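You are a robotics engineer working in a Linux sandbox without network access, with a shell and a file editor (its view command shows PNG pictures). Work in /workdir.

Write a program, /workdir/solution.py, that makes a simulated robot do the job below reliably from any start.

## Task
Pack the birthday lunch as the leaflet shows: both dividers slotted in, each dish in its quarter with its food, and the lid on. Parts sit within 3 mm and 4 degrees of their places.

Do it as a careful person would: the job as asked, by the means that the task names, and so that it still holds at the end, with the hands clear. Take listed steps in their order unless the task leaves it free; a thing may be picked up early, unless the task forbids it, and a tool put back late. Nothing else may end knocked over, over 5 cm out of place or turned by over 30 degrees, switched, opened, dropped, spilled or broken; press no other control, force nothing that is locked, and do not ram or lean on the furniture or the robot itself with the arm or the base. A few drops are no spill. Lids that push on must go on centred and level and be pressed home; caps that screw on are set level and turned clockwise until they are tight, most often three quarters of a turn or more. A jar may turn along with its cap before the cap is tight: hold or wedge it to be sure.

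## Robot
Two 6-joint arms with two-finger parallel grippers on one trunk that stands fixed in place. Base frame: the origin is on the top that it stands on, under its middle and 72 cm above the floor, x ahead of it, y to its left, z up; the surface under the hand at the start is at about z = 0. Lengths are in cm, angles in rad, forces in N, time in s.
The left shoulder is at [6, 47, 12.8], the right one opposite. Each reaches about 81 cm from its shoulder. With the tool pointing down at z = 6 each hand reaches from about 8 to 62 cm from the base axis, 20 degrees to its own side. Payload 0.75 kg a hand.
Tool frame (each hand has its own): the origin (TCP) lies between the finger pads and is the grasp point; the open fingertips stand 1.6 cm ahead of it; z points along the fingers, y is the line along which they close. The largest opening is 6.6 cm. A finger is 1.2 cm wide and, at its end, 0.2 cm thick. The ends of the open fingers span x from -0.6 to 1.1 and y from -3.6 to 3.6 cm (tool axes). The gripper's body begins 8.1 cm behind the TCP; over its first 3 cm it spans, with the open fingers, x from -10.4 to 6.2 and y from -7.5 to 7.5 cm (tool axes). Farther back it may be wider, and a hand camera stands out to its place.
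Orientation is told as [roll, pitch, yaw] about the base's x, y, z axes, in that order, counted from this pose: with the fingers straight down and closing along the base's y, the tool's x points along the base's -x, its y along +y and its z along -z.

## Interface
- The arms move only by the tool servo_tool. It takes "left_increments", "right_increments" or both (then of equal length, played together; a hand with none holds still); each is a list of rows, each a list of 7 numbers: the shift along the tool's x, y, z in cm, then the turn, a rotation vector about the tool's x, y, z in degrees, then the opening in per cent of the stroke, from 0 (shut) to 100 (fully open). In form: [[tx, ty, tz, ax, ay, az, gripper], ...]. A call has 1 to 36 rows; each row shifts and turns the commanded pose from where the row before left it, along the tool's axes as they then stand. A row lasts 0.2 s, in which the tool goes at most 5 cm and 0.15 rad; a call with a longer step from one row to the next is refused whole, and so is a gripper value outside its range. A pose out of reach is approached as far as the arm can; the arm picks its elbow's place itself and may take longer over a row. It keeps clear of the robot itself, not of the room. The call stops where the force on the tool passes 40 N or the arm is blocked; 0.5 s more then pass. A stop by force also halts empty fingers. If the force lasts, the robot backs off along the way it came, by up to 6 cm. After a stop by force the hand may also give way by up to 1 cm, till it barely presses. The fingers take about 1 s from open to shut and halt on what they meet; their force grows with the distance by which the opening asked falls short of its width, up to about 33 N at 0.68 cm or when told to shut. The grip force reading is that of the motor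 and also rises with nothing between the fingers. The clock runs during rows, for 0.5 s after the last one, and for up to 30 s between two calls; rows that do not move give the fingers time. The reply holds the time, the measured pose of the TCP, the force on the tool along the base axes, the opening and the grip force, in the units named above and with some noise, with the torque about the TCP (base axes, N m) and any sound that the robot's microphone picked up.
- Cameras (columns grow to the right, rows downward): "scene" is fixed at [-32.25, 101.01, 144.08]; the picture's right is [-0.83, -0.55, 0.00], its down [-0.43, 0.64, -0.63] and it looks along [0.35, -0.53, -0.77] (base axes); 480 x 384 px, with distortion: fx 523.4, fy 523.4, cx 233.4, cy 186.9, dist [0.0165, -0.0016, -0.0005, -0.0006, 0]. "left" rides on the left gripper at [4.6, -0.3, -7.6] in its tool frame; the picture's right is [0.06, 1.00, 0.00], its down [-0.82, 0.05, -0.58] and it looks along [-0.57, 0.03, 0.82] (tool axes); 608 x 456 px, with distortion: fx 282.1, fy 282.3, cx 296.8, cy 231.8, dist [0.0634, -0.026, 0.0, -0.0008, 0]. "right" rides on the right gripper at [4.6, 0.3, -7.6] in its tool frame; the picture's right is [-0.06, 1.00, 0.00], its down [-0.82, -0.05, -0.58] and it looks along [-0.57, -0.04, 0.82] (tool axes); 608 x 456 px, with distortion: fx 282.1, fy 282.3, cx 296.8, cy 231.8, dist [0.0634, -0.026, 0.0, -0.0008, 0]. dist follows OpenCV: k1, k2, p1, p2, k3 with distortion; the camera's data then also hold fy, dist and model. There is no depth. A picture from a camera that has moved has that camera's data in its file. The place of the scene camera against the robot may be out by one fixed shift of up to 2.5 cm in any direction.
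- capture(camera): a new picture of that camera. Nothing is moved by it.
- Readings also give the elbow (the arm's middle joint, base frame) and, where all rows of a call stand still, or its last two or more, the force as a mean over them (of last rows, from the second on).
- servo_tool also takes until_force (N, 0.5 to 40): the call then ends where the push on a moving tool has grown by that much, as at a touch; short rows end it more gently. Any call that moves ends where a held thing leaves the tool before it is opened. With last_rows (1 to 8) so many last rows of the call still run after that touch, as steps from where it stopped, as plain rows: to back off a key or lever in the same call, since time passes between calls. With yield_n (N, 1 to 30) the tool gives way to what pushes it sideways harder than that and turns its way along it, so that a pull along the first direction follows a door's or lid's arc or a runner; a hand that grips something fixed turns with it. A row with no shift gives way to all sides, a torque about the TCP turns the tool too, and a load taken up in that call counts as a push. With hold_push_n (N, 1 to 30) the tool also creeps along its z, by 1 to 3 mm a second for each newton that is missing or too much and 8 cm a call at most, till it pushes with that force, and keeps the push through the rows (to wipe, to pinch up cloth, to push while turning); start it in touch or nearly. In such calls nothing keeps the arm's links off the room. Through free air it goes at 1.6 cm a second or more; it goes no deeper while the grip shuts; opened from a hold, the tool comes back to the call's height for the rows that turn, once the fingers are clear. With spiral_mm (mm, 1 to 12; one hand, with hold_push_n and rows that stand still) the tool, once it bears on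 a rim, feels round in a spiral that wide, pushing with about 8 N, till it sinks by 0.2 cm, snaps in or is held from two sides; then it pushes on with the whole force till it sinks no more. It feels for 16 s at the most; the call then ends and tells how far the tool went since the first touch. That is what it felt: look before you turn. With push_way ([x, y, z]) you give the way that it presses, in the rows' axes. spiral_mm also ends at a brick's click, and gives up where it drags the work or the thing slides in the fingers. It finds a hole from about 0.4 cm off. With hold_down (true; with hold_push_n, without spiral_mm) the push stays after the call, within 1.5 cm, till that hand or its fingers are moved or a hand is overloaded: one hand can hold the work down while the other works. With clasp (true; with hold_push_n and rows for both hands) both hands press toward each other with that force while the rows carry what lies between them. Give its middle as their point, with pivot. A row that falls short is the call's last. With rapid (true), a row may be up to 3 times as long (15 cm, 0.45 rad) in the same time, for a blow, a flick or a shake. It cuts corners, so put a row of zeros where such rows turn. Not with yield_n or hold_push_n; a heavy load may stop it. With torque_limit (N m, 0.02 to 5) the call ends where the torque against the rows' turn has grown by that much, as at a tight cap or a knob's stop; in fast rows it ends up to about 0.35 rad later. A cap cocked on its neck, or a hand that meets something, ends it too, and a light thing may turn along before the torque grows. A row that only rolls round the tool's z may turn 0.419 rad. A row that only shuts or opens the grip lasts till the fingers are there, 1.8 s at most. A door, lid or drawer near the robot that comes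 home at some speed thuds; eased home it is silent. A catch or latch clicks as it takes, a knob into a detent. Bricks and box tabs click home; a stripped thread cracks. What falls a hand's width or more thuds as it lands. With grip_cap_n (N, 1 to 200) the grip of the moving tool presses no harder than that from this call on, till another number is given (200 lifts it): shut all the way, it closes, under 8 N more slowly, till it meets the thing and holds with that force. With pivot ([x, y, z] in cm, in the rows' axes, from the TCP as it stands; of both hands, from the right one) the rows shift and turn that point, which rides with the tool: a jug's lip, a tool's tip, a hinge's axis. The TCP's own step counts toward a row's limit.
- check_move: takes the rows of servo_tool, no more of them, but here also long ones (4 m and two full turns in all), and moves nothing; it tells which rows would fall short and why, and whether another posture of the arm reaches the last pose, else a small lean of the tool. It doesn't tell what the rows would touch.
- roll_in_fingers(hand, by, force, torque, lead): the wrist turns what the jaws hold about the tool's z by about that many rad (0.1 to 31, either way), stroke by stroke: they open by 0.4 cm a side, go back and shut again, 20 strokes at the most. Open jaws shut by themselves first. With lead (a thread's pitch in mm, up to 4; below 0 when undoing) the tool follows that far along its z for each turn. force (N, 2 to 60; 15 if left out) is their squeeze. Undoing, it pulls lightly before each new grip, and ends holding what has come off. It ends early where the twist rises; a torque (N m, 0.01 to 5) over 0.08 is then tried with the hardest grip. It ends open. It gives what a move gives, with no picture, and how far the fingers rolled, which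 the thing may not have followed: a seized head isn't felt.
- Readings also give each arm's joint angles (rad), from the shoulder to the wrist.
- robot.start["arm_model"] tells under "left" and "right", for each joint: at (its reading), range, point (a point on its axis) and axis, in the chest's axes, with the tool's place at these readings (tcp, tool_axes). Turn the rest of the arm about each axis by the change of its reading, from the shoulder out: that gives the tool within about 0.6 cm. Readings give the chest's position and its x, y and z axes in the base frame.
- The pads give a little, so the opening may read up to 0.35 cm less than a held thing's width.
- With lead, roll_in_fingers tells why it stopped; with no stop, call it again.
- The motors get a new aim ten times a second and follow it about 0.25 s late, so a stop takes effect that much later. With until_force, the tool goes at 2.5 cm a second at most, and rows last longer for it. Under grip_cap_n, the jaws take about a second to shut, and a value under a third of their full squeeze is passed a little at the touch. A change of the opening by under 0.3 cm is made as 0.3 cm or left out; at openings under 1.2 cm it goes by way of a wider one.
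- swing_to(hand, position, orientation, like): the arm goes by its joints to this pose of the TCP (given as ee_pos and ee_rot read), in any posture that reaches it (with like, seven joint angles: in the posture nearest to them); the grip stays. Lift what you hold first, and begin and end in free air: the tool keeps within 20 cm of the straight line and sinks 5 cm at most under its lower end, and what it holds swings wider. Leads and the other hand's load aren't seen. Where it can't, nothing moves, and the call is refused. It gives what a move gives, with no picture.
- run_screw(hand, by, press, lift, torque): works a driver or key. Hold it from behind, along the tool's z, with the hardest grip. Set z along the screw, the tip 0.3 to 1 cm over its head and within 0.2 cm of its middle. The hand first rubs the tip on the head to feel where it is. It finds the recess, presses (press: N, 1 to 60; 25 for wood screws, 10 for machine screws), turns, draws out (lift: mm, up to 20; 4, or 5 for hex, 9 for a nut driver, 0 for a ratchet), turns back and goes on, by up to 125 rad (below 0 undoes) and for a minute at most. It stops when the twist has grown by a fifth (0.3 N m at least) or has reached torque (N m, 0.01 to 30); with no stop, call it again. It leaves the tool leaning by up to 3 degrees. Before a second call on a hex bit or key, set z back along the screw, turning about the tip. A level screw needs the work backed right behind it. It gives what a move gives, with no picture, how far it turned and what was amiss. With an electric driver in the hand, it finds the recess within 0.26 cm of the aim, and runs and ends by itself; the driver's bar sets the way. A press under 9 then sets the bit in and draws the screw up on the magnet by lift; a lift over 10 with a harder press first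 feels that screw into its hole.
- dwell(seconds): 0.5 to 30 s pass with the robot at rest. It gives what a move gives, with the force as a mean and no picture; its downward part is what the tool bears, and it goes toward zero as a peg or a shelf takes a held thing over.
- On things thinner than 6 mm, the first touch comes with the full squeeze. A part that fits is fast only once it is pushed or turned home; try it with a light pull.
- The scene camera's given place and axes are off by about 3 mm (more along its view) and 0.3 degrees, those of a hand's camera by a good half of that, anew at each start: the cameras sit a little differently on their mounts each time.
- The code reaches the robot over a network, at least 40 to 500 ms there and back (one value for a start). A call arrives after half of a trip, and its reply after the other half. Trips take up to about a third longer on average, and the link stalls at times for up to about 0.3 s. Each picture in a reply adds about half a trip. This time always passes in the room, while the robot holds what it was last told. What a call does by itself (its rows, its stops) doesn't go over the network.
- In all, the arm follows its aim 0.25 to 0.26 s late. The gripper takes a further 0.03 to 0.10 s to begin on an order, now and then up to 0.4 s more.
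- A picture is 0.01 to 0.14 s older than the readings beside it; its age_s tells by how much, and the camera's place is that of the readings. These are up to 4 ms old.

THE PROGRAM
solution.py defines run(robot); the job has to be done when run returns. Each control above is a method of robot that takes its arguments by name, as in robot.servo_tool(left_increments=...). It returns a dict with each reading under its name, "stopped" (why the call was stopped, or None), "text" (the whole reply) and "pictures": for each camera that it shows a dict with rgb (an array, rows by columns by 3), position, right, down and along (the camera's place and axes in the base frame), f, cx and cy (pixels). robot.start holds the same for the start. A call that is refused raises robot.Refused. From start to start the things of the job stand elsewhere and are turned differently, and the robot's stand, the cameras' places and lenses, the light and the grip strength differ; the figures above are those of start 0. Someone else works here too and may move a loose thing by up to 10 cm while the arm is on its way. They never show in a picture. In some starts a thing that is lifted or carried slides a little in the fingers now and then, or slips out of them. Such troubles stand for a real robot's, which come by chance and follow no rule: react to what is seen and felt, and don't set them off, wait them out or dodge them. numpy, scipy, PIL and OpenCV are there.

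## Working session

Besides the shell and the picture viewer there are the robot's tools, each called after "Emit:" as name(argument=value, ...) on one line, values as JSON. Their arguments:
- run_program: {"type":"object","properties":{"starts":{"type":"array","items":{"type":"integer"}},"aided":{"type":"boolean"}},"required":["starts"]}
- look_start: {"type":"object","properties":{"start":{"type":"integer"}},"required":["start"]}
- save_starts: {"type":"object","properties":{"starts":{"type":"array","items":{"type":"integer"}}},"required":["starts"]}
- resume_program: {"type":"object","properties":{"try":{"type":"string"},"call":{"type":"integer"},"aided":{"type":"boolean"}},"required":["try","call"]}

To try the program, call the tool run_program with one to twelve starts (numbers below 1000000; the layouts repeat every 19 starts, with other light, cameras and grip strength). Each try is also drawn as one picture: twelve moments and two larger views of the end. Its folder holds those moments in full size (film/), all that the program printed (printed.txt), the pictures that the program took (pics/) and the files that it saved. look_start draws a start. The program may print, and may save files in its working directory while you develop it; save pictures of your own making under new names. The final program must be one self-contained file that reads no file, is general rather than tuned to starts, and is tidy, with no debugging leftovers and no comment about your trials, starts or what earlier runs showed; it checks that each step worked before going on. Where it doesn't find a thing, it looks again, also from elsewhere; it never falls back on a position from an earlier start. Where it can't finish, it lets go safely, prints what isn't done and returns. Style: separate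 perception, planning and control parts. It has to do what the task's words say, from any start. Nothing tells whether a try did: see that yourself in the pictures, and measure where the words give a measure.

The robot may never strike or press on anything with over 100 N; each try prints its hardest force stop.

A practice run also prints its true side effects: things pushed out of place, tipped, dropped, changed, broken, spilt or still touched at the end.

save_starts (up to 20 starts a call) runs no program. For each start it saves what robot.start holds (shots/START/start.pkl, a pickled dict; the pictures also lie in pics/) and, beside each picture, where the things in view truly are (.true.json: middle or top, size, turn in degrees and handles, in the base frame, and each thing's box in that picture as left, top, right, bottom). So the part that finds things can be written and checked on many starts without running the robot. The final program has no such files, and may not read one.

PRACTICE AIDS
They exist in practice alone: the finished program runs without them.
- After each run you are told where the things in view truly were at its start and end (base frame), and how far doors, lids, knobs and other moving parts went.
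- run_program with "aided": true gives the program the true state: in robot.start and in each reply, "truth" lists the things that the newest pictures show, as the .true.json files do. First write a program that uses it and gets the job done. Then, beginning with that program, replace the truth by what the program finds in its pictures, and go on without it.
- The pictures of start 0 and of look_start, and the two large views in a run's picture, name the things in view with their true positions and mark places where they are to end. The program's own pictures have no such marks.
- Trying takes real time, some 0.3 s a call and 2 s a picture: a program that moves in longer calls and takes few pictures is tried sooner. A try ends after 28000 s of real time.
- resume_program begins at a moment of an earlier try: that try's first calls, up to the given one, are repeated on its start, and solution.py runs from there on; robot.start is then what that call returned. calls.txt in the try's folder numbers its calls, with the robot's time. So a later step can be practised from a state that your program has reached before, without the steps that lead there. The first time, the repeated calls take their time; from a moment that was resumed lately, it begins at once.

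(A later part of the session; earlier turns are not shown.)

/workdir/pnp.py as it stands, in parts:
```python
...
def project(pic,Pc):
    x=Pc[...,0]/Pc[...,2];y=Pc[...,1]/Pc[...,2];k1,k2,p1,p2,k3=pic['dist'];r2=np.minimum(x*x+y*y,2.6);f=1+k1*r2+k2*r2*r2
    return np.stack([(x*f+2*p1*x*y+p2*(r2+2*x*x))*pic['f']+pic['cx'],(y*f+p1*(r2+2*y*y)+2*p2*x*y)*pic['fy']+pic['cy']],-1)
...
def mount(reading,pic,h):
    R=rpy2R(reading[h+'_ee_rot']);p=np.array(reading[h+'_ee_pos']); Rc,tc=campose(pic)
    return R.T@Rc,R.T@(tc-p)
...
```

```bash
cd /workdir; cat runs/005_start11/printed.txt | sed 's/  */ /g'
```

```text
cmd [ 25.0 10.0 14.0] -> [24.85, 10.42, 13.9] [ 0.7 -0.1 -0.1] [-1.2, 2.0, 0.3] None 6.7
every row is in reach dict_keys(['stopped', 'text', 'every row is in reach', 'pictures'])
left hand would fall short: row 1 (row 1: the arm is stretched; short by 19.0 cm and 0.0 rad; no clear posture reaches the last pose from here)
cmd [ 20.0 20.0 20.0 20.0 20.0 20.0] q [ 20.9 12.7 18.0 7.0 14.9 22.7] lag [ -0.9 7.3 2.0 13.0 5.1 -2.7] tau [ -1.2 -2.1 -0.3 -1.1 0.2 -0.2]
cmd [ 22.0 22.0 22.0 22.0 22.0 22.0] q [ 23.2 18.9 20.0 7.7 21.4 22.6] lag [ -1.2 3.1 2.0 14.3 0.6 -0.6] tau [ 2.4 -0.6 3.4 0.7 2.3 -0.3]
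cmd [ 24.0 24.0 24.0 24.0 24.0 24.0] q [ 24.7 19.1 24.3 8.3 20.4 23.8] lag [ -0.7 4.9 -0.3 15.7 3.6 0.2] tau [ -0.5 -6.5 -5.8 -0.2 -0.5 -0.3]
cmd [ 26.0 26.0 26.0 26.0 26.0 26.0] q [ 24.4 21.4 23.2 15.2 22.2 28.7] lag [ 1.6 4.6 2.8 10.8 3.8 -2.7] tau [ -1.4 -4.4 -6.4 -0.9 -2.5 0.0]
cmd [ 26.0 26.0 26.0 26.0 26.0 26.0] q [ 24.9 21.7 23.9 14.4 23.0 29.3] lag [ 1.1 4.3 2.1 11.6 3.0 -3.3] tau [ -0.8 -4.0 0.2 -0.6 1.6 0.0]
cmd [ 26.0 26.0 26.0 26.0 26.0 26.0] q [ 25.0 21.5 24.9 14.4 22.2 29.4] lag [ 1.0 4.5 1.1 11.6 3.8 -3.4] tau [ 0.1 -0.9 0.2 -0.4 -0.1 -0.4]
cmd [ 23.0 23.0 23.0 23.0 23.0 23.0] q [ 24.8 23.5 23.8 15.3 23.9 28.9] lag [ -1.8 -0.5 -0.8 7.7 -0.9 -5.9] tau [ 0.8 -1.7 2.5 0.5 1.9 -0.0]
cmd [ 20.0 20.0 20.0 20.0 20.0 20.0] q [ 23.8 24.0 23.7 11.6 21.8 28.9] lag [ -3.8 -4.0 -3.7 8.4 -1.8 -8.9] tau [ -4.1 -3.3 0.3 -1.5 2.5 -0.2]
cmd [ 17.0 17.0 17.0 17.0 17.0 17.0] q [ 19.8 23.3 20.0 9.3 23.1 23.6] lag [ -2.8 -6.3 -3.0 7.7 -6.1 -6.6] tau [ 1.9 0.8 2.9 1.7 1.9 0.1]
cmd [ 14.0 14.0 14.0 14.0 14.0 14.0] q [ 15.8 22.3 21.1 6.6 14.2 20.5] lag [ -1.8 -8.3 -7.1 7.4 -0.2 -6.5] tau [ 1.4 0.2 -1.3 0.8 -0.5 0.2]
cmd [ 11.0 11.0 11.0 11.0 11.0 11.0] q [ 15.6 22.7 15.8 1.0 14.2 19.9] lag [ -4.6 -11.7 -4.8 10.0 -3.2 -8.9] tau [ 3.7 2.4 2.6 2.6 0.5 0.1]
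cmd [ 8.0 8.0 8.0 8.0 8.0 8.0] q [ 9.4 22.6 13.1 1.1 13.9 14.7] lag [ -1.4 -14.6 -5.1 6.9 -5.9 -6.7] tau [ 0.1 4.8 7.1 -0.2 2.8 -0.1]
cmd [ 5.0 5.0 5.0 5.0 5.0 5.0] q [ 6.5 23.0 11.9 1.8 8.4 10.7] lag [ -1.5 -18.0 -6.9 3.2 -3.4 -5.7] tau [ -0.3 5.9 2.5 -0.2 -1.2 0.1]
cmd [ 2.0 2.0 2.0 2.0 2.0 2.0] q [ 5.0 21.6 6.9 -5.1 8.2 10.0] lag [ -3.0 -19.6 -4.9 7.1 -6.2 -8.0] tau [ 0.9 2.2 2.2 0.4 0.2 -0.5]
cmd [ -1.0 -1.0 -1.0 -1.0 -1.0 -1.0] q [ 2.6 20.2 6.6 -5.6 -0.5 8.8] lag [ -3.6 -21.2 -7.6 4.6 -0.5 -9.8] tau [ 3.3 1.7 -3.6 2.1 -3.1 0.5]
cmd [ -4.0 -4.0 -4.0 -4.0 -4.0 -4.0] q [ 0.4 17.4 6.2 -12.7 -4.0 1.5] lag [ -4.4 -21.4 -10.2 8.7 -0.0 -5.5] tau [ 2.6 7.0 0.4 1.5 -2.7 0.1]
cmd [ -7.0 -7.0 -7.0 -7.0 -7.0 -7.0] q [ -2.8 12.9 5.7 -14.4 -6.7 -1.3] lag [ -4.2 -19.9 -12.7 7.4 -0.3 -5.7] tau [ 0.7 4.1 2.5 0.5 0.3 0.2]
cmd [ -10.0 -10.0 -10.0 -10.0 -10.0 -10.0] q [ -8.8 13.1 0.5 -13.9 -7.1 -3.5] lag [ -1.2 -23.1 -10.5 3.9 -2.9 -6.5] tau [ -2.1 5.1 1.0 -0.4 -1.5 -0.0]
cmd [ -30.0 -30.0 -30.0 -30.0 -30.0 -30.0] q [ -28.7 -5.0 -23.4 -33.6 -24.0 -27.0] lag [ -1.3 -25.0 -6.6 3.6 -6.0 -3.0] tau [ -0.9 5.7 3.7 -0.1 0.6 -0.0]
cmd [ -30.0 -30.0 -30.0 -30.0 -30.0 -30.0] q [ -27.4 -6.3 -24.8 -36.8 -24.0 -25.1] lag [ -2.6 -23.7 -5.2 6.8 -6.0 -4.9] tau [ 0.5 3.3 1.4 0.6 -0.1 -0.0]
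cmd [ 10.0 10.0 10.0 10.0 10.0 10.0] q [ 11.3 3.7 8.5 -6.9 5.6 12.8] lag [ -1.3 6.3 1.5 16.9 4.4 -2.8] tau [ -0.4 -4.6 -0.4 -0.8 1.5 -0.5]
cmd [ 10.0 10.0 10.0 10.0 10.0 10.0] q [ 10.9 5.3 8.7 -6.0 6.6 12.2] lag [ -0.9 4.7 1.3 16.0 3.4 -2.2] tau [ -1.3 -5.7 -3.7 -1.4 -0.0 -0.4]
[ 11.8 6.5 10.2 -6.4 7.1 13.2]
35.9 [24.75, 10.26, 13.41] [0.019, 0.007, -0.002] 7, -0.6, 0.1]
right_moment: [0.02, -0.01, -0.02]
right_grip_width: 6.6
right_finger_force: 0.1
right_joint angles: [0.553, -0.456, 0.0, 1.941, 0.007, 1.644, 0.557]
right_elbow: [-0.68, -51.11, 42.37]
chest position: [-0.0, -0.01, 12.78]
chest axes: [[1.0, 0.0, 0.0], [0.0, 1.0, 0.0], [0.0, 0.0, 1.0]]
cmd [ 14.0 12.0 5.0] -> [13.96, 12.12, 4.9] [ 0.6 0.1 -0.2] [0.3, -0.1, 1.5] None 38.5
cmd [ 14.0 12.0 -1.0] -> [14.01, 12.09, 1.47] [ 0.6 0.1 -0.1] [0.5, -0.8, 1.3] stopped in row 14 (left hand): the force on the tool changed by as much as was asked; the commanded pose now lies on the row's line, as far along as the tool got 42.2
time: 42.2
left_ee_pos: [14.01, 12.09, 1.47]
left_ee_rot: [0.011, 0.002, -0.002]
left_ft_force: [0.5 .0], [0.0, 1.0, 0.0], [0.0, 0.0, 1.0]]
stopped in row 14 (left hand): the force on the tool changed by as much as was asked; the commanded pose now lies on the row's line, as far along as the tool got
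[14.01, 12.09, 1.47] [0.01, 0.003, 0.0] [1.1, -1.5, 0.9]
[14.0, 12.1, 1.47] [0.01, 0.003, 0.0] [0.8, -1.8, 1.1]
[13.84, 12.53, 5.7] [0.031, 0.009, -0.002] [0.1, 0.1, -2.2]
[13.99, 12.06, 3.94] [0.007, 0.002, -0.002] [0.3, -1.4, 0.9] None
[14.0, 12.0, 3.62] [0.003, 0.002, -0.001] [1.0, -0.4, 2.1] None
[14.0, 12.07, 3.32] [0.005, 0.002, -0.001] [0.0, -1.1, 1.9] None
[13.98, 12.04, 3.06] [0.005, 0.002, -0.001] [-0.6, 0.0, 1.7] None
[14.01, 12.04, 2.74] [0.005, 0.002, 0.0] [0.0, -0.1, 1.4] None
[14.01, 12.02, 2.38] [0.005, 0.002, 0.0] [0.1, -0.4, 1.2] None
[13.99, 12.14, 2.08] [0.007, 0.002, 0.0] [0.4, -1.1, 0.7] None
[14.0, 12.13, 1.81] [0.005, 0.002, 0.0] [-0.8, -0.3, 0.6] None
[13.99, 12.09, 1.51] [0.005, 0.002, 0.0] [0.3, -0.9, 0.8] None
[13.99, 12.1, 1.47] [0.004, 0.002, -0.002] [-0.2, 3.9, 14.9] None
[14.0, 12.1, 1.47] [0.002, 0.002, -0.003] [-1.8, 8.2, 22.1] None
[14.0, 12.11, 1.47] [0.002, 0.002, -0.003] [-2.4, 12.0, 31.0] None
[14.02, 12.17, 1.5] [0.0, 0.002, -0.005] [0.3, 0.4, 0.2] stopped in row 1 (left hand): the force on the tool passed its limit at 45 N (the readings are from after the stop); the commanded pose is now the measured one
[14.07, 12.0, 1.47] [-0.007, 0.0, -0.005] [0.4, 0.2, 2.7] None
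```

```bash
cd /workdir; cat > fingfit.py <<'EOF'
import pickle,cv2,numpy as np
from pnp import *
from scipy.optimize import least_squares
np.set_printoptions(precision=3,suppress=True,linewidth=200)
obs=[]
for s in range(19):
    st=pickle.load(open(f'shots/{s}/start.pkl','rb'))
    for h in ('left','right'): obs.append(dict(pic=st['pictures'][h],m=mount(st,st['pictures'][h],h),w=st[h+'_grip_width'],g=len(obs),h=h))
start,log=pickle.load(open('runs/003_start1/log.pkl','rb'))
for l in log:
    if l[0]=='cap' and l[2] in('open80','open60','open40'): obs.append(dict(pic=l[4]['pictures']['right'],m=obs[3]['m'],w=l[3]['right_grip_width'],g=3,h='right'))
print([np.mean([o['m'][1] for o in obs[:38] if o['h']==h],0) for h in ('left','right')])
# lines: (x,y) at z=1.2 and z=-3 ; tip line: (y,z) at x=.2 and .7
x0=np.array([-.05,0,-1.5,.35, 1.0,.15,1.9,2.0, 0,1.3,0,1.37])
def lines(x):
    t=np.linspace(0,1,30)[:,None]
    a=np.r_[x[0:2],1.0]+t*(np.r_[x[2:4],-3]-np.r_[x[0:2],1.0])
    b=np.r_[x[4:6],1.0]+t*(np.r_[x[6:8],-3]-np.r_[x[4:6],1.0])*.85
    c=np.r_[.2,x[8:10]]+t[::5]*(np.r_[.7,x[10:12]]-np.r_[.2,x[8:10]])
    return a,b,c
def pts(x,o,d):
    Rm,tm=o['m'];Rm=Rot.from_rotvec(d[3:]).as_matrix()@Rm;U=[];N=[]
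    for s in (1,-1):
        ctr=project(o['pic'],((np.array([.5,o['w']/2+.3,-1])*[1,s,1])-tm-d[:3])@Rm)
        for L in lines(x):
            u=project(o['pic'],((L+[0,o['w']/2,0])*[1,s,1]-tm-d[:3])@Rm);t=np.gradient(u,axis=0);n=np.c_[t[:,1],-t[:,0]];n/=np.linalg.norm(n,axis=1)[:,None]
            n*=np.sign(((u-ctr)*n).sum(1).mean());U.append(u);N.append(n)
    return np.vstack(U),np.vstack(N)
D=np.zeros((38,6));x=x0.copy()
for L in (25,14,8,4,3):
    for o in obs:
        u,n=pts(x,o,D[o['g']]);s=np.arange(-L-2,L+2.01,.5);q=u[:,None]+s[None,:,None]*n[:,None]
        f=o['pic']['rgb'].astype(np.float32).mean(2); pr=map_coordinates(f,[q[...,1],q[...,0]],order=1,mode='nearest')
        g=gaussian_filter1d(pr,1.5,order=1,axis=1)
        dark=np.maximum.accumulate(pr,axis=1); sc=g*(np.roll(dark,5,axis=1)<90); sc[:,:5]=0;sc[:,-3:]=0
        k=np.clip(sc.argmax(1),1,len(s)-2);i=np.arange(len(k));a,b,c=g[i,k-1],g[i,k],g[i,k+1]
        o['ok']=(sc[i,k]>5)&(u[:,1]<450)&(u[:,0]>5)&(u[:,0]<602);o['t']=u+(s[k]+np.clip(.25*(a-c)/np.minimum(a-2*b+c,-1e-6),-.5,.5))[:,None]*n;o['n']=n
    for it in range(4):
        H=np.zeros((12+228,)*2);g=np.zeros(240);allr=[]
        for o in obs:
            f=lambda z:((pts(x+z[:12],o,D[o['g']]+z[12:])[0]-o['t'])*o['n']).sum(1)[o['ok']]
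            r=f(np.zeros(18));J=np.stack([(f(e*1e-5)-r)/1e-5 for e in np.eye(18)],1);w=1/(1+(r/max(L/6,.5))**2)/.5**2
            ix=np.r_[:12,12+6*o['g']:18+6*o['g']];H[np.ix_(ix,ix)]+=J.T@(J*w[:,None]);g[ix]+=J.T@(w*r);allr.append(r)
        pw=np.r_[[1]*12,np.tile([1/.12**2]*3+[1/.003**2]*3,38)];H+=np.diag(pw);g+=pw*np.r_[x-x0,D.ravel()]
        z=-np.linalg.solve(H,g);x+=z[:12];D+=z[12:].reshape(-1,6)
    print(L,np.median(abs(np.concatenate(allr))),x)
print('mean L',D[0::2].mean(0),'mean R',D[1::2].mean(0));print('sd',D.std(0))
EOF
python3 fingfit.py
```

```text
[array([ 4.654, -0.279, -7.642]), array([ 4.646,  0.277, -7.645])]
25 0.11412259810965833 [-0.386  0.07  -1.754  0.434  0.905  0.746  1.817  1.962  0.009  1.619  0.04   1.718]
14 0.08571953233427534 [-0.371  0.071 -1.764  0.444  0.95   0.548  1.8    2.09   0.004  1.605  0.017  1.641]
8 0.0769566192144639 [-0.363  0.068 -1.769  0.447  0.95   0.537  1.79   2.123  0.004  1.603  0.019  1.641]
4 0.07309609044435642 [-0.358  0.066 -1.773  0.449  0.947  0.542  1.785  2.141  0.004  1.601  0.019  1.639]
3 0.07347586477856949 [-0.359  0.066 -1.771  0.449  0.946  0.548  1.784  2.145  0.004  1.601  0.02   1.64 ]
mean L [-0.006  0.026 -0.018 -0.003 -0.    -0.001] mean R [0.007 0.038 0.017 0.    0.    0.002]
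sd [0.172 0.115 0.166 0.002 0.002 0.002]
```

```bash
mkdir -p /workdir/src; cd /workdir/src
cat > a_head.py <<'EOF'
"""Packs the birthday lunch as its leaflet shows.

The parts of this file, in order: geometry, the job, perception, planning, control.
Lengths are in cm and angles in rad; a pose is a 4 x 4 matrix in the base frame.
"""
import itertools
from dataclasses import dataclass, field

import cv2
import numpy as np
from scipy.ndimage import gaussian_filter1d, map_coordinates, maximum_filter1d
from scipy.spatial.transform import Rotation

DEG = np.pi / 180
UP = np.array([0.0, 0.0, 1.0])


class Trouble(Exception):
    """A step did not go as planned."""


# =====================================================================================
# Geometry
# =====================================================================================

def turn(vector):
    """Rotation matrix of a rotation vector."""
    return cv2.Rodrigues(np.asarray(vector, float))[0]


def turn_vector(matrix):
    return Rotation.from_matrix(matrix).as_rotvec()


def pose(position=(0, 0, 0), rotation=None):
    out = np.eye(4)
    out[:3, 3] = position
    if rotation is not None:
        out[:3, :3] = rotation
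    return out


def flat_pose(x, y, z, yaw=0.0):
    return pose((x, y, z), turn(yaw * UP))


def inverse(a):
    return pose(-a[:3, :3].T @ a[:3, 3], a[:3, :3].T)


def apply(a, points):
    return np.asarray(points) @ a[:3, :3].T + a[:3, 3]


def shifted(a, shift):
    return pose(a[:3, 3] + shift, a[:3, :3])


def raised(a, height):
    return shifted(a, height * UP)


def nudged(a, step):
    """Pose a, shifted by step[:3] and turned about its own origin by step[3:]."""
    return pose(a[:3, 3] + step[:3], turn(step[3:]) @ a[:3, :3])


def step_between(a, b):
    """The step that nudges pose a into pose b."""
    return np.r_[b[:3, 3] - a[:3, 3], turn_vector(b[:3, :3] @ a[:3, :3].T)]


def yaw_of(a):
    return np.arctan2(a[1, 0], a[0, 0])


def tilt_of(a):
    return np.arccos(np.clip(a[2, 2], -1, 1))


def wrap(angle, period=2 * np.pi):
    return (angle + period / 2) % period - period / 2


def length(vector):
    return np.linalg.norm(vector, axis=-1)


def unit(vector):
    return vector / np.maximum(length(vector), 1e-9)[..., None]


def heading(angle):
    return np.array([np.cos(angle), np.sin(angle), 0.0])


FINGERS_DOWN = np.diag([-1.0, 1.0, -1.0])


def hand_axes(yaw, pitch=0.0, roll=0.0):
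    """Tool axes: fingers down, rolled, pitched about the closing line, then yawed."""
    return turn(yaw * UP) @ turn((0, pitch, 0)) @ turn((roll, 0, 0)) @ FINGERS_DOWN


EOF
cat > c_view.py <<'EOF'
# =====================================================================================
# Perception
# =====================================================================================

# One finger in the tool frame, with the jaws shut: its two convex pieces, and three
# straight edges by which the camera's mount is measured.
FINGERTIP = 1.6
FINGER_PIECES = (
    np.array([[.85, 0, 1.65], [-.2, 0, 1.6], [.85, .32, 1.65], [2.1, .5, -4.1], [2.05, 2.6, -4.1],
              [-2.7, .7, -5.5], [-2.7, 2.8, -5.5]]),
    np.array([[2.1, .5, -4.1], [2.1, 2.75, -4.1], [2.7, .55, -4.7], [2.7, 2.75, -4.7], [2.9, .6, -5.4],
              [2.9, 2.8, -5.4], [2.1, .7, -6.2], [2.1, 2.8, -6.2], [-2.7, .7, -5.5], [-2.7, 2.8, -5.5]]))
FINGER_EDGES = (((-.359, .066, 1.0), (-1.771, .449, -3.0), 30),
                ((.946, .548, 1.0), (1.658, 1.905, -2.4), 30),
                ((.2, .004, 1.601), (.7, .02, 1.64), 6))


def on_finger(points, side, width):
    return (np.asarray(points) + (0, width / 2, 0)) * (1, side, 1)


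class View:
    """A hand camera's picture, with the tool's pose and the opening when it was taken."""

    def __init__(self, picture, tool, mount, width):
        self.rgb = np.asarray(picture["rgb"], np.float32)
        self.focal = np.array([picture["f"], picture.get("fy", picture["f"])])
        self.centre = np.array([picture["cx"], picture["cy"]])
        self.dist = np.asarray(picture.get("dist", np.zeros(5)), float)
        self.tool, self.mount, self.width = tool, mount, width
        self.hidden = self.finger_mask()

    @property
    def camera(self):
        return self.tool @ self.mount

    @property
    def eye(self):
        return self.camera[:3, 3]

    def lens(self, points):
        """Pixels of points that are given in the camera's frame."""
        xy = points[..., :2] / np.maximum(points[..., 2:], 0.05)
        x, y = xy[..., 0], xy[..., 1]
        k1, k2, p1, p2, k3 = self.dist
        r2 = np.minimum(x * x + y * y, 2.2)
        gain = 1 + r2 * (k1 + r2 * (k2 + r2 * k3))
        bent = np.stack([x * gain + 2 * p1 * x * y + p2 * (r2 + 2 * x * x),
                         y * gain + p1 * (r2 + 2 * y * y) + 2 * p2 * x * y], -1)
        return bent * self.focal + self.centre

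    def project(self, points):
        return self.lens(apply(inverse(self.camera), points))

    def on_level(self, pixels, z):
        """Where the rays through the pixels meet the level z."""
        matrix = np.array([[self.focal[0], 0, self.centre[0]], [0, self.focal[1], self.centre[1]], [0, 0, 1]])
        xy = cv2.undistortPoints(np.asarray(pixels, float).reshape(-1, 1, 2), matrix, self.dist)[:, 0]
        rays = np.c_[xy, np.ones(len(xy))] @ self.camera[:3, :3].T
        return self.eye + rays * ((z - self.eye[2]) / np.minimum(rays[:, 2], -0.02))[:, None]

    def hull_mask(self, points):
        """The pixels that the convex hull of some points covers."""
        mask = np.zeros(self.rgb.shape[:2], np.uint8)
        pixels = np.clip(self.project(points), -2e4, 2e4)
        cv2.fillConvexPoly(mask, cv2.convexHull(np.round(pixels).astype(np.int32)), 1)
        return mask

    def finger_mask(self):
        mask = np.zeros(self.rgb.shape[:2], np.uint8)
        for side, piece in itertools.product((1, -1), FINGER_PIECES):
            mask |= self.hull_mask(apply(self.tool, on_finger(piece, side, self.width)))
        return cv2.dilate(mask, np.ones((5, 5), np.uint8))

    def sample(self, image, pixels):
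        return map_coordinates(image, [pixels[..., 1], pixels[..., 0]], order=1, mode="nearest")

    def sees(self, pixels, hidden=None):
        hidden = self.hidden if hidden is None else hidden
        return map_coordinates(hidden, [pixels[..., 1], pixels[..., 0]], order=0, cval=1) == 0


STEP_PX = 0.5


def search_lines(pixels, normals, reach):
    """Offsets along the normals, and the pixels that lie at them."""
    offsets = np.arange(-reach - 3, reach + 3.01, STEP_PX)
    return offsets, pixels[:, None] + offsets[None, :, None] * normals[:, None]


def slope(profiles):
    return gaussian_filter1d(profiles, 1.6, order=1, axis=1, mode="nearest") / STEP_PX


def best_peaks(offsets, strength, merit, seen):
    """On each line, the place and the merit of the best peak of strength."""
    peak = np.zeros(strength.shape, bool)
    peak[:, 4:-4] = ((strength[:, 1:-1] >= strength[:, :-2]) & (strength[:, 1:-1] > strength[:, 2:]))[:, 3:-3]
    merit = np.where(peak & (maximum_filter1d((~seen).astype(np.uint8), 7, axis=1) == 0), merit, 0)
    rows, k = np.arange(len(merit)), np.clip(merit.argmax(1), 1, len(offsets) - 2)
    a, b, c = strength[rows, k - 1], strength[rows, k], strength[rows, k + 1]
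    fine = np.clip(0.5 * (a - c) / np.minimum(a - 2 * b + c, -1e-9), -1, 1)
    return offsets[k] + STEP_PX * fine, merit[rows, k]


def image_normals(view, points, tangents, outward):
    """Pixels of edge points, and the picture's unit normals there that point outward."""
    pixels = view.project(points)
    along = view.project(points + 0.01 * tangents) - pixels
    normals = unit(np.c_[along[:, 1], -along[:, 0]])
    side = ((view.project(points + 0.01 * outward) - pixels) * normals).sum(1)
    return pixels, normals * np.where(side < 0, -1, 1)[:, None]


def edge_jacobian(view, points, normals, origin):
    """Shift of edge points along their normals (px) for a step of the body about origin."""
    pixels = view.project(points)
    by_shift = np.stack([((view.project(points + 1e-3 * axis) - pixels) * normals).sum(1) / 1e-3
                         for axis in np.eye(3)], 1)
    return np.hstack([by_shift, np.cross(points - origin, by_shift)])


def robust(residuals, scale):
    return 1 / (1 + (residuals / scale) ** 2) ** 2


def measure_mount(views):
    """The camera's true pose in the tool frame, from the fingers' edges in some pictures."""
    given, step = views[0].mount, np.zeros(6)
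    prior = np.diag([1 / 0.25 ** 2] * 3 + [1 / 0.002 ** 2] * 3)
    ends = [(np.linspace(a, b, n), np.tile(np.subtract(b, a), (n, 1))) for a, b, n in FINGER_EDGES]
    points, tangents = (np.vstack(part) for part in zip(*ends))
    for reach in (24, 14, 8, 4, 3, 3):
        found = []
        for view, side in itertools.product(views, (1, -1)):
            view.mount = inverse(nudged(pose(), step)) @ given
            world = apply(view.tool, on_finger(points, side, view.width))
            outward = world - apply(view.tool, on_finger([.3, .3, -1], side, view.width))
            along = (tangents * (1, side, 1)) @ view.tool[:3, :3].T
            pixels, normals = image_normals(view, world, along, outward)
            offsets, lines = search_lines(pixels, normals, reach)
            profiles = view.sample(view.rgb.mean(2), lines)
            rise = slope(profiles)
            dark_so_far = np.roll(np.maximum.accumulate(profiles, axis=1), 5, axis=1) < 100
            inside = view.sees(lines, np.zeros_like(view.hidden))
            offset, merit = best_peaks(offsets, rise, rise * dark_so_far, inside)
            jacobian = edge_jacobian(view, world, normals, view.tool[:3, 3])
            jacobian = jacobian @ np.kron(np.eye(2), view.tool[:3, :3])
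            found.append(np.c_[jacobian, offset][merit > 8])
        found = np.vstack(found)
        jacobian, offset, change = found[:, :6], found[:, 6], np.zeros(6)
        for scale in np.geomspace(reach, max(reach / 6, 0.7), 8):
            weights = robust(offset - jacobian @ change, scale)
            weighted = jacobian.T * weights
            change = np.linalg.solve(weighted @ jacobian + prior, weighted @ offset - prior @ step)
        step += change
    if weights.sum() < 40:
        raise Trouble("the fingers are not plain in the hand's pictures")
    return inverse(nudged(pose(), step)) @ given


EOF
cat > f_kin.py <<'EOF'
class Kinematics:
    """The six joints of one arm, as the robot describes them."""

    def __init__(self, model, chest):
        self.used = [i for i, axis in enumerate(model["axis"]) if any(axis)]
        self.at = np.array(model["at"])[self.used]
        self.limits = np.array(model["range"])[self.used]
        self.axes = unit(np.array(model["axis"])[self.used])
        self.points = np.array(model["point"])[self.used] + chest
        axes = Rotation.from_matrix(np.array(model["tool_axes"]).T).as_matrix()
        self.tool = pose(np.array(model["tcp"]) + chest, axes)
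        self.shoulder = self.points[1]
        self.wrist_back = length(self.tool[:3, 3] - self.points[4])
        self.span = length(self.points[2] - self.points[1]) + length(self.points[4] - self.points[2])

    def chain(self, q):
        """The tool's pose, and the joints' axes and points."""
        link, axes, points = np.eye(4), np.zeros((6, 3)), np.zeros((6, 3))
        for j in range(6):
            axes[j], points[j] = link[:3, :3] @ self.axes[j], apply(link, self.points[j])
            spin = turn(self.axes[j] * (q[j] - self.at[j]))
            link = link @ pose(self.points[j] - spin @ self.points[j], spin)
        return link @ self.tool, axes, points

    def forward(self, q):
        return self.chain(q)[0]

    def jacobian(self, q):
        tool, axes, points = self.chain(q)
        return np.vstack([np.cross(axes, tool[:3, 3] - points).T, axes.T])

    def weight_torques(self, q):
        """Rough torques (N m) of the arm's own weight about its joints."""
        tool, axes, points = self.chain(q)
        masses = np.array([0, 0.8, 0.32, 0.41, 0, 0.8])
        middles = (points + np.vstack([points[1:], tool[:3, 3]])) / 2
        levers = [masses[j:] @ (middles[j:] - points[j]) for j in range(6)]
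        return (np.cross(levers, -0.0981 * UP) * axes).sum(1)

    def solve(self, target, q, forward=None):
        """Joint angles near q that bring the tool to the target."""
        forward, q = forward or self.forward, np.array(q, float)
        for _ in range(30):
            error = step_between(forward(q), target)
            if length(error[:3]) < 2e-3 and length(error[3:]) < 5e-5:
                return q
            change = np.linalg.lstsq(self.jacobian(q), error, rcond=1e-5)[0]
            q += change * min(1, 0.4 / np.abs(change).max())
        raise Trouble("a pose is out of reach")

    def stretch(self, target):
        """How far the wrist is from the shoulder at this pose."""
        return length(target[:3, 3] - self.wrist_back * target[:3, 2] - self.shoulder)


EOF
cat > d_calib.py <<'EOF'
class Calibration:
    """A Kalman filter for the errors of both arms' readings, together with the case's pose.

    An arm's errors are: joint offsets, joint sag under its weight, a shift of its base, a
    step at its tool, and a remainder that holds only near its present posture.
    """

    SPREAD = np.r_[[0.02] * 3, [0.045] * 3, [0.002, 0.005, 0.005, 0.005], [0.1] * 3,
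                   [0.12] * 3, [0.003] * 3, [0.04] * 3, [0.0022] * 3]
    SIZE = len(SPREAD)
    CASE = slice(2 * SIZE, 2 * SIZE + 3)

    def __init__(self, kinematics):
        self.kinematics = kinematics
        self.part = {hand: slice(i * self.SIZE, (i + 1) * self.SIZE) for i, hand in enumerate(kinematics)}
        self.state = np.zeros(2 * self.SIZE + 3)
        self.spread = np.diag(np.r_[self.SPREAD, self.SPREAD, 1, 1, 1] ** 2)

    @property
    def case(self):
        x, y, yaw = self.state[self.CASE]
        return flat_pose(x, y, 0, yaw)

    def tool(self, hand, q):
        """The true pose of a tool whose joints read q."""
        arm, errors = self.kinematics[hand], self.state[self.part[hand]]
        sag = np.r_[0, errors[6:10], 0] * arm.weight_torques(q)
        tool = shifted(arm.forward(q + errors[:6] + sag), errors[10:13])
        return nudged(tool @ nudged(pose(), errors[13:19]), errors[19:25])

    def sensitivity(self, hand, q):
        """The tool's step for a change of the state."""
        arm = self.kinematics[hand]
        joints = arm.jacobian(q + self.state[self.part[hand]][:6])
        own_axes = np.kron(np.eye(2), self.tool(hand, q)[:3, :3])
        out = np.zeros((6, len(self.state)))
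        out[:, self.part[hand]] = np.hstack(
            [joints, (joints * arm.weight_torques(q))[:, 1:5], np.eye(6)[:, :3], own_axes, np.eye(6)])
        return out

    def arm_moved(self, hand, joint_travel):
        local = np.arange(len(self.state))[self.part[hand]][-6:]
        keep = np.ones(len(self.state))
        keep[local] = 0.97 * np.exp(-joint_travel / 0.8)
        self.state *= keep
        self.spread *= np.outer(keep, keep)
        self.spread[local, local] += (1 - keep[local] ** 2) * self.SPREAD[-6:] ** 2

    def loosen_case(self, shift, spin, guess=None):
        """Allows for the case having moved."""
        self.spread[self.CASE, self.CASE] += np.diag([shift, shift, spin]) ** 2
        if guess is not None:
            self.state[self.CASE] = guess[0, 3], guess[1, 3], yaw_of(guess)

    def fit_rim(self, hand, q, view, reaches):
        """Updates the filter from the case's rim. Returns the share of the rim in view that
        was found, the number of points that were, and how surprising they were."""
        start, prior = self.state.copy(), np.linalg.inv(self.spread)
        for reach in reaches:
            view.tool = self.tool(hand, q)
            points, normals, offset, found, seen = rim_edges(view, self.case, reach)
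            points, normals, offset = points[found], normals[found], offset[found]
            jacobian = -edge_jacobian(view, points, normals, view.tool[:3, 3]) @ self.sensitivity(hand, q)
            jacobian[:, self.CASE] = edge_jacobian(view, points, normals, self.case[:3, 3])[:, [0, 1, 5]]
            change, noise = np.zeros(len(start)), max(1.2, reach / 4)
            for scale in np.geomspace(reach, max(reach / 5, 0.9), 8):
                weighted = jacobian.T * robust(offset - jacobian @ change, scale) / noise ** 2
                information = weighted @ jacobian + prior
                change = np.linalg.solve(information, weighted @ offset - prior @ (self.state - start))
            self.state += change
        self.spread = np.linalg.inv(information)
        view.tool = self.tool(hand, q)
        good = np.sum(np.abs(offset - jacobian @ change) < 0.9)
        return good / max(seen.sum(), 1), good, (self.state - start) @ prior @ (self.state - start)


def rim_edges(view, case, reach):
    """Searches for the inner edge of the case's rim, where red meets black."""
    points, outward = [], []
    for axis, side in itertools.product((0, 1), (1, -1)):
        count = int(5 * CASE_INNER[1 - axis])
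        edge = np.tile([0, 0, CASE_HEIGHT], (count, 1))
        edge[:, axis] = side * CASE_INNER[axis]
        edge[:, 1 - axis] = np.linspace(-1, 1, count) * (CASE_INNER[1 - axis] - 0.4)
        points.append(edge)
        outward.append(np.tile(side * np.eye(3)[axis], (count, 1)))
    points, outward = apply(case, np.vstack(points)), np.vstack(outward) @ case[:3, :3].T
    pixels, normals = image_normals(view, points, np.cross(UP, outward), outward)
    offsets, lines = search_lines(pixels, normals, reach)
    red, green = view.sample(view.rgb[..., 0], lines), view.sample(view.rgb[..., 1], lines)
    fall = -slope(red - green)
    purity = (red - green) / (red + 25)
    merit = (np.roll(purity, 5, axis=1) - np.roll(purity, -5, axis=1)) * (np.roll(purity, -5, axis=1) < 0.3)
    offset, merit = best_peaks(offsets, fall, merit * np.sqrt(np.maximum(fall, 0)), view.sees(lines))
    seen = view.sees(pixels + 4 * normals) & view.sees(pixels - 4 * normals)
    return points, normals, offset, merit > 0.35, seen


EOF
cat > b_job.py <<'EOF'
CASE_OUTER = (12.0, 9.8)
CASE_INNER = (11.42, 9.22)
CASE_HEIGHT = 5.5

EOF
cd ..; cat > t_cal.py <<'EOF'
import pickle,sys,time
exec(''.join(open(f'src/{f}.py').read() for f in 'a_head b_job c_view d_calib f_kin'.split()))
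np.set_printoptions(precision=2,suppress=True,linewidth=200)
def read_pose(r,h): return pose(r[h+'_ee_pos'],Rotation.from_euler('xyz',r[h+'_ee_rot']).as_matrix()@FINGERS_DOWN)
def cam_pose(p): return pose(p['position'],Rotation.from_matrix(np.c_[p['right'],p['down'],p['along']]).as_matrix())
for s in (5,11,16):
    start,log=pickle.load(open(f'runs/004_start{s}/log.pkl','rb')); caps=[l for l in log if l[0]=='cap']
    kin={h:Kinematics(start['arm_model'][h],np.array(start['chest position'])) for h in ('left','right')}; cal=Calibration(kin)
    T=[t for t in start['truth'] if 'case' in t['name']][0]; cal.loosen_case(3,.1,flat_pose(*T['centre'][:2],0,T['yaw']*DEG))
    for h in kin:
        cs=[c for c in caps if c[1]==h]; given=inverse(read_pose(cs[0][3],h))@cam_pose(cs[0][4]['pictures'][h])
        ms=[measure_mount([View(c[4]['pictures'][h],pose(),given,c[3][h+'_grip_width'])]) for c in cs[::10]]
        print('mount',h,[step_between(given,m)[:3] for m in ms]); mount=ms[0]; qp=None; errs=[]
        if h=='right': cal.loosen_case(.3,.01)
        for i,c in enumerate(cs):
            pic=c[4]['pictures'][h]; q=kin[h].solve(cam_pose(pic)@inverse(given),np.array(c[3][h+'_joint angles'])[kin[h].used])
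            if qp is not None: cal.arm_moved(h,np.abs(q-qp).max())
            qp=q; v=View(pic,cal.tool(h,q),mount,c[3][h+'_grip_width']); T0=inverse(cal.case)@v.tool; t0=time.time()
            res=cal.fit_rim(h,q,v,(45,30,18,10,5,3) if i<2 else (10,5,3,3)); e=step_between(T0,inverse(cal.case)@v.tool)*[10,10,10,57,57,57]; errs.append(e)
            if i<4 or res[2]>20 or res[0]<.8: print(s,h,i,np.array(res),e,cal.state[cal.CASE]*[1,1,57.3],'%.2fs'%(time.time()-t0))
        print('  rms',np.sqrt((np.array(errs[5:])**2).mean(0)),cal.state[cal.CASE]*[1,1,57.3],T['centre'],T['yaw'])
EOF
python3 t_cal.py
```

```text
mount left [array([-0.05, -0.31,  0.06]), array([-0.05, -0.3 ,  0.05]), array([-0.04, -0.3 ,  0.03]), array([-0.04, -0.3 ,  0.03])]
5 left 0 [  1.01 126.     0.26] [ 5.43 -2.45  1.91  0.87 -1.23 -0.33] [ 28.47  -4.81 -89.61] 0.03s
5 left 1 [  1.03 121.     2.7 ] [-0.2  -0.19  0.38  0.01 -0.03 -0.03] [ 28.48  -4.87 -90.37] 0.03s
5 left 2 [  1.01 127.     0.54] [ 0.39 -0.06 -0.05 -0.01 -0.01  0.  ] [ 28.47  -4.81 -89.97] 0.01s
5 left 3 [  1.02 117.     0.48] [-0.11 -0.1   0.19 -0.04  0.02  0.  ] [ 28.47  -4.8  -90.07] 0.01sTraceback (most recent call last):
  File "/workdir/t_cal.py", line 16, in <module>
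    pic=c[4]['pictures'][h]; q=kin[h].solve(cam_pose(pic)@inverse(given),np.array(c[3][h+'_joint angles'])[kin[h].used])
                               ~~~~~~~~~~~~^^^^^^^^^^^^^^^^^^^^^^^^^^^^^^^^^^^^^^^^^^^^^^^^^^^^^^^^^^^^^^^^^^^^^^^^^^^^^
  File "<string>", line 417, in solve
Trouble: a pose is out of reach
```

```bash
cd /workdir; python3 - <<'EOF'
s=open('src/f_kin.py').read()
s=s.replace('''    def stretch(self''','''    def refine(self, q, tool):
        """Read joint angles, made finer by the tool's read pose."""
        weights = np.array([100, 100, 100, 2000, 2000, 2000])
        jacobian = self.jacobian(q) * weights[:, None]
        error = step_between(self.forward(q), tool) * weights
        return q + np.linalg.solve(jacobian.T @ jacobian + 100 ** 2 * np.eye(6), jacobian.T @ error)

    def stretch(self''')
open('src/f_kin.py','w').write(s)
s=open('t_cal.py').read()
s=s.replace("kin[h].solve(cam_pose(pic)@inverse(given),np.array(c[3][h+'_joint angles'])[kin[h].used])","kin[h].refine(np.array(c[3][h+'_joint angles'])[kin[h].used],cam_pose(pic)@inverse(given))")
s=s.replace("if i<4 or","if i<2 or")
open('t_cal.py','w').write(s)
EOF
python3 t_cal.py
```

```text
mount left [array([-0.05, -0.31,  0.06]), array([-0.05, -0.3 ,  0.05]), array([-0.04, -0.3 ,  0.03]), array([-0.04, -0.3 ,  0.03])]
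5 left 0 [  1.01 126.     0.26] [ 5.44 -2.44  1.91  0.87 -1.23 -0.33] [ 28.47  -4.81 -89.61] 0.03s
5 left 1 [  1.03 121.     2.7 ] [-0.2  -0.19  0.38  0.01 -0.03 -0.03] [ 28.48  -4.87 -90.37] 0.04s
  rms [0.16 0.17 0.16 0.05 0.04 0.03] [ 28.5   -4.81 -90.07] [28.0, -5.0, 2.8] -90.0
mount right [array([-0.11,  0.01, -0.05]), array([-0.11,  0.01, -0.05]), array([-0.11,  0.01, -0.05]), array([-0.11,  0.  , -0.05])]
5 right 0 [  1.01 137.     3.33] [-6.91  3.94  1.47  3.36 -0.63 -1.32] [ 28.12  -5.17 -90.49] 0.04s
5 right 1 [  1.01 136.     1.29] [-0.16 -0.24 -0.2   0.09 -0.01  0.01] [ 28.13  -5.17 -90.48] 0.04s
  rms [0.12 0.16 0.14 0.03 0.02 0.02] [ 28.23  -5.23 -90.22] [28.0, -5.0, 2.8] -90.0
mount left [array([ 0.15,  0.18, -0.15]), array([ 0.16,  0.18, -0.16]), array([ 0.15,  0.18, -0.16]), array([ 0.16,  0.18, -0.17])]
11 left 0 [  1.01 109.     0.88] [-0.22  2.08  4.44  1.96  1.07  2.85] [ 27.85   4.61 -93.81] 0.03s
11 left 1 [  1.01 105.     2.56] [ 0.37  0.25 -0.05  0.05  0.05 -0.01] [ 27.8    4.62 -92.25] 0.03s
  rms [0.12 0.17 0.13 0.04 0.06 0.02] [ 27.99   4.61 -90.83] [27.5, 4.3, 2.8] -91.0
mount right [array([0.27, 0.08, 0.11]), array([0.27, 0.07, 0.1 ]), array([0.27, 0.08, 0.11]), array([0.28, 0.08, 0.11])]
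11 right 0 [  1.01 137.     2.08] [-7.82  2.04 -3.32  0.66  0.75  3.35] [ 27.58   4.35 -91.57] 0.03s
11 right 1 [  1.   136.     0.17] [ 0.01 -0.25 -0.02  0.07  0.01  0.01] [ 27.59   4.36 -91.56] 0.03s
  rms [0.2  0.22 0.21 0.05 0.05 0.04] [ 27.81   4.32 -91.04] [27.5, 4.3, 2.8] -91.0
mount left [array([-0.43,  0.03,  0.35]), array([-0.42,  0.03,  0.34]), array([-0.43,  0.03,  0.33]), array([-0.42,  0.03,  0.33])]
16 left 0 [  1.02 127.     1.29] [-1.42 -0.93  2.93 -2.52 -1.23 -2.28] [ 27.39  -5.36 -88.53] 0.02s
16 left 1 [  1.01 120.     4.14] [-0.26 -0.58  0.26 -0.04 -0.01 -0.03] [ 27.24  -5.51 -91.5 ] 0.02s
  rms [0.16 0.17 0.13 0.04 0.03 0.02] [ 27.02  -5.48 -90.89] [28.0, -5.0, 2.8] -90.0
mount right [array([-0.12, -0.03,  0.07]), array([-0.12, -0.03,  0.06]), array([-0.12, -0.03,  0.07]), array([-0.12, -0.04,  0.06])]
16 right 0 [  1.01 138.     1.88] [14.42 -4.92  3.75  0.04 -3.1  -1.  ] [ 27.54  -5.19 -90.37] 0.02s
16 right 1 [  1.01 138.     0.18] [-0.06 -0.18 -0.02  0.04 -0.01  0.  ] [ 27.55  -5.19 -90.36] 0.02s
  rms [0.14 0.14 0.16 0.03 0.03 0.03] [ 27.48  -5.11 -90.54] [28.0, -5.0, 2.8] -90.0
```

```bash
cd /workdir/src; cat > g_arm.py <<'EOF'
# =====================================================================================
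# Control
# =====================================================================================

FULL_OPENING = 6.6


def read_pose(reading, hand):
    axes = Rotation.from_euler("xyz", reading[f"{hand}_ee_rot"]).as_matrix() @ FINGERS_DOWN
    return pose(reading[f"{hand}_ee_pos"], axes)


def picture_pose(picture):
    axes = np.c_[picture["right"], picture["down"], picture["along"]]
    return pose(picture["position"], Rotation.from_matrix(axes).as_matrix())


class Arm:
    """Moves one hand to true poses, making up for the joints' friction, and takes its pictures."""

    # By how much a joint's aim has to lead it, going down and going up, at a usual load.
    LEADS = np.array([[-1.5, -20, -6, -4, -4.5, -2], [1.5, 7, 5, 4, 4.5, 2]]) * 1e-3
    # Steps smaller than these are not worth trying: the joints stick and slip by more.
    SMALLEST = np.array([0.4, 0.6, 0.8, 5, 5, 3]) * 1e-3

    def __init__(self, robot, hand, calibration):
        self.robot, self.hand, self.calibration = robot, hand, calibration
        self.kinematics = calibration.kinematics[hand]
        self.q = self.kinematics.at
        self.take(robot.start)
        self.aim, self.lead = self.kinematics.forward(self.q), np.zeros(6)
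        self.leads = self.LEADS.copy()
        self.opening = 100.0
        self.given_mount = self.mount = None
        self.last_view_q = self.q

    # ---- readings

    def take(self, reading):
        self.reading = reading
        angles = np.array(reading[f"{self.hand}_joint angles"])[self.kinematics.used]
        self.q = self.kinematics.refine(angles, read_pose(reading, self.hand))

    @property
    def tool(self):
        return self.true_pose(self.q)

    def true_pose(self, q):
        return self.calibration.tool(self.hand, q)

    @property
    def width(self):
        return self.reading[f"{self.hand}_grip_width"]

    @property
    def force(self):
        return np.array(self.reading[f"{self.hand}_ft_force"])

    def look(self):
        picture = self.robot.capture(camera=self.hand)["pictures"][self.hand]
        if self.given_mount is None:
            self.given_mount = self.mount = inverse(read_pose(self.reading, self.hand)) @ picture_pose(picture)
        self.q = self.kinematics.refine(self.q, picture_pose(picture) @ inverse(self.given_mount))
        self.calibration.arm_moved(self.hand, np.abs(self.q - self.last_view_q).max())
        self.last_view_q = self.q
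        return View(picture, self.tool, self.mount, self.width)

    # ---- moves

    def load(self, q):
        """How the friction at q compares with that at a usual load."""
        usual = np.array([0, 6.5, 3.0, 0, 0, 0])
        return np.where(usual > 0, (1 + np.abs(self.kinematics.weight_torques(q))) / (1 + usual), 1)

    def lead_for(self, q, way):
        """The lead of each joint that is to go one way (+1 or -1); those at 0 keep theirs."""
        return np.where(way == 0, self.lead, np.where(way > 0, self.leads[1], self.leads[0]) * self.load(q))

    def send(self, aims, **options):
        """Plays commanded poses. Returns why the robot stopped, or None."""
        rows, starts = [], []
        for aim in aims:
            step = inverse(self.aim) @ aim
            shift, spin = step[:3, 3], turn_vector(step[:3, :3])
            count = int(max(length(shift) / 4.9, length(spin) / 0.145)) + 1
            for k in range(count):
                starts.append(self.aim @ pose(shift * k / count, turn(spin * k / count)))
                rows.append([*(turn(-spin * k / count) @ shift / count), *(spin / count / DEG), self.opening])
            self.aim = aim
        for first in range(0, len(rows), 36):
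            chunk = [[float(value) for value in row] for row in rows[first:first + 36]]
            self.take(self.robot.servo_tool(**{f"{self.hand}_increments": chunk}, **options))
            stopped = self.reading["stopped"]
            if stopped:
                self.aim = self.aim_after_stop(stopped, starts[first:], chunk)
                self.lead = self.kinematics.refine(self.q, self.aim) - self.q
                return stopped
        return None

    def aim_after_stop(self, reason, starts, rows):
        measured = read_pose(self.reading, self.hand)
        if "row's line" not in reason:
            return measured
        index = int(reason.split("row ")[1].split()[0].rstrip(":")) - 1
        shift, spin = np.array(rows[index][:3]), np.array(rows[index][3:6]) * DEG
        share = apply(inverse(starts[index]), measured[:3, 3]) @ shift / max(shift @ shift, 1e-9)
        return starts[index] @ pose(shift * share, turn(spin * np.clip(share, 0, 1)))

    def synchronise(self):
        """Makes the commanded pose known exactly. The hand has to be in free air."""
        angles = Rotation.from_matrix(self.aim[:3, :3] @ FINGERS_DOWN).as_euler("xyz")
        self.take(self.robot.swing_to(hand=self.hand, position=self.aim[:3, 3].tolist(),
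                                      orientation=angles.tolist()))

    def follow(self, joints, rest=0, **options):
        """Goes through joint angles, one row each."""
        aims, anchor, way = [], self.q.copy(), np.zeros(6)
        for q in joints:
            moving = np.abs(q - anchor) > np.maximum(self.SMALLEST, 2e-3)
            way[moving], anchor[moving] = np.sign(q - anchor)[moving], q[moving]
            self.lead = self.lead_for(q, way)
            aims.append(self.kinematics.forward(q + self.lead))
        before = self.q
        stopped = self.send(aims + aims[-1:] * rest, **options)
        if not stopped:
            self.learn(joints[-1], way * (np.abs(joints[-1] - before) > 0.01), 0.4)
        return stopped

    def learn(self, wanted, way, gain):
        short = np.clip(wanted - self.q, -0.012, 0.012) / self.load(self.q)
        for row, sign in enumerate((-1, 1)):
            self.leads[row] += np.where(way == sign, gain * short, 0)
        self.leads = np.clip(self.leads, self.LEADS - 0.02, self.LEADS + 0.02)

    def line(self, target, speed):
        """Joint angles along a straight line to the target, speed cm a row."""
        start, joints = self.tool, [self.q]
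        step = step_between(start, target)
        count = int(max(length(step[:3]) / speed, length(step[3:]) / 0.12)) + 1
        for k in range(1, count + 1):
            joints.append(self.kinematics.solve(nudged(start, step * k / count), joints[-1], self.true_pose))
        return joints[1:]

    def move(self, target, speed=3.0, rest=0, **options):
        return self.follow(self.line(target, speed), rest, **options)

    def settle(self, target, tolerance=0.06, angle=0.6 * DEG, tries=10):
        """Corrects the pose in small steps till it is within the tolerance. Returns what is left."""
        for _ in range(tries):
            error = step_between(self.tool, target)
            if length(error[:2]) < tolerance and abs(error[2]) < 1.6 * tolerance and length(error[3:]) < angle:
                break
            jacobian = self.kinematics.jacobian(self.q)
            change = np.linalg.lstsq(jacobian, error, rcond=1e-4)[0]
            change[3:] *= np.abs(change[3:]) > np.minimum(self.SMALLEST[3:], angle / 2)
            change[:3] = np.linalg.lstsq(jacobian[:3, :3], error[:3] - jacobian[:3, 3:] @ change[3:], rcond=1e-3)[0]
            change[:3] *= np.abs(change[:3]) > self.SMALLEST[:3]
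            wanted, way = self.q + change, np.sign(change)
            resting = self.kinematics.refine(self.q + self.lead, self.aim) - self.q
            self.lead = np.where(way == 0, resting, self.lead_for(wanted, way))
            if self.send([self.kinematics.forward(wanted + self.lead)]):
                break
            self.learn(wanted, way, 0.6)
        return step_between(self.tool, target)

    def grip(self, width, force=None, rows=2):
        """Sets the opening; with a force, that caps the squeeze from now on."""
        self.opening = float(np.clip(100 * width / FULL_OPENING, 0, 100))
        self.send([self.aim] * rows, **({"grip_cap_n": force} if force else {}))


EOF
cd ..; cat > build.sh <<'EOF'
#!/bin/bash
# usage: build.sh [extra files...]
cd /workdir; cat src/[a-y]_*.py "$@" > solution.py
EOF
chmod +x build.sh; cat > dev_common.py <<'EOF'
import pickle
np.set_printoptions(precision=2,suppress=True,linewidth=200)
LOG=[]
def truth_pose(t): return flat_pose(t['centre'][0],t['centre'][1],t['foot_top_z'][0],t['yaw']*DEG)
def keep(view,tag,**k): LOG.append(dict(tag=tag,rgb=view.rgb.astype(np.uint8),f=view.focal,c=view.centre,dist=view.dist,tool=view.tool.copy(),mount=view.mount.copy(),width=view.width,**k))
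def aim_camera(arm,point,dist,yaw,pitch,ray=(-.35,0,.94)):
    R=hand_axes(yaw*DEG,pitch*DEG); cam=np.array(point)-dist*R@unit(np.array(ray)); return pose(cam-R@arm.mount[:3,3],R)
def setup(robot,hands=('left','right')):
    st=robot.start; kin={h:Kinematics(st['arm_model'][h],np.array(st['chest position'])) for h in ('left','right')}; cal=Calibration(kin)
    tr={}
    for t in st['truth']: tr[t['name']+('2' if t['name'] in tr else '')]=t
    C=truth_pose(tr['lacquer lunch case']); cal.loosen_case(0,0,C); cal.spread[cal.CASE,cal.CASE]=np.diag([.05,.05,.005])**2
    arms={h:Arm(robot,h,cal) for h in kin}
    for h,sg in (('left',1),('right',-1)):
        a=arms[h]; a.synchronise(); a.move(pose((25,35*sg,22),hand_axes(0)),rest=2); v=a.look(); a.mount=measure_mount([v])
    for h in hands:
        a=arms[h]; sg=1 if h=='left' else -1
        for i,(yaw,pitch,d) in enumerate(((-20*sg,10,20),(-70*sg,0,20),(0,15,16))):
            T=aim_camera(a,C[:3,3]+[0,0,5.5],d,yaw,pitch)
            while a.kinematics.stretch(T)>57.5: T=shifted(T,[-.3,sg*1,0])
            a.move(T,rest=1); v=a.look(); print(h,cal.fit_rim(h,a.q,v,(45,30,18,10,5,3)))
        a.move(pose((25,35*sg,22),hand_axes(0)))
    return arms,cal,tr
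EOF
cat > e4.py <<'EOF'
def run(robot):
    arms,cal,tr=setup(robot); a=arms['left']; rng=np.random.default_rng(0)
    def shot(a,name,T):
        if a.kinematics.stretch(T)>58: return
        z=max(T[2,3],a.tool[2,3],11)
        a.move(raised(a.tool,z-a.tool[2,3])); a.move(raised(T,z-T[2,3])); a.move(T)
        e0=step_between(a.tool,T); t0=a.reading['time']; e=a.settle(T); print(name[:8],e0*[10,10,10,57,57,57],e*[10,10,10,57,57,57],'%.1f'%(a.reading['time']-t0))
        keep(a.look(),name)
    for name in ('blue oblong dish','green oblong dish','white round dish','pink round dish','grilled salmon piece','omelette slice','simmered pumpkin piece','moulded rice'):
        t=tr[name]
        for yaw,pitch,d in ((-12,0,15),(-102,0,14),(-57,20,13),(-140,-20,15),(40,-15,15)):
            if 'oblong' in name and yaw in(-12,-57,40): pitch=min(pitch,0)
            T=aim_camera(a,t['centre'],d,yaw,pitch,(-.42,0,.9)); T[2,3]=max(T[2,3],6.2)
            shot(a,name,T)
    print(a.leads*1e3)
    a.move(raised(a.tool,8)); a.move(pose((25,35,22),hand_axes(0))); a=arms['right']
    for name in ('long divider','short divider','lacquer lid'):
        t=tr[name]
        for yaw,pitch,d in ((0,20,22),(90,0,17),(-90,0,17),(50,0,18),(-90,-20,20)):
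            T=aim_camera(a,t['centre'],d,yaw,pitch,(-.42,0,.9)); T[2,3]=max(T[2,3],8)
            shot(a,name,T)
    print(a.leads*1e3)
    pickle.dump((tr,LOG),open('log.pkl','wb'))
EOF
./build.sh dev_common.py e4.py
```

```text
(no output)
```

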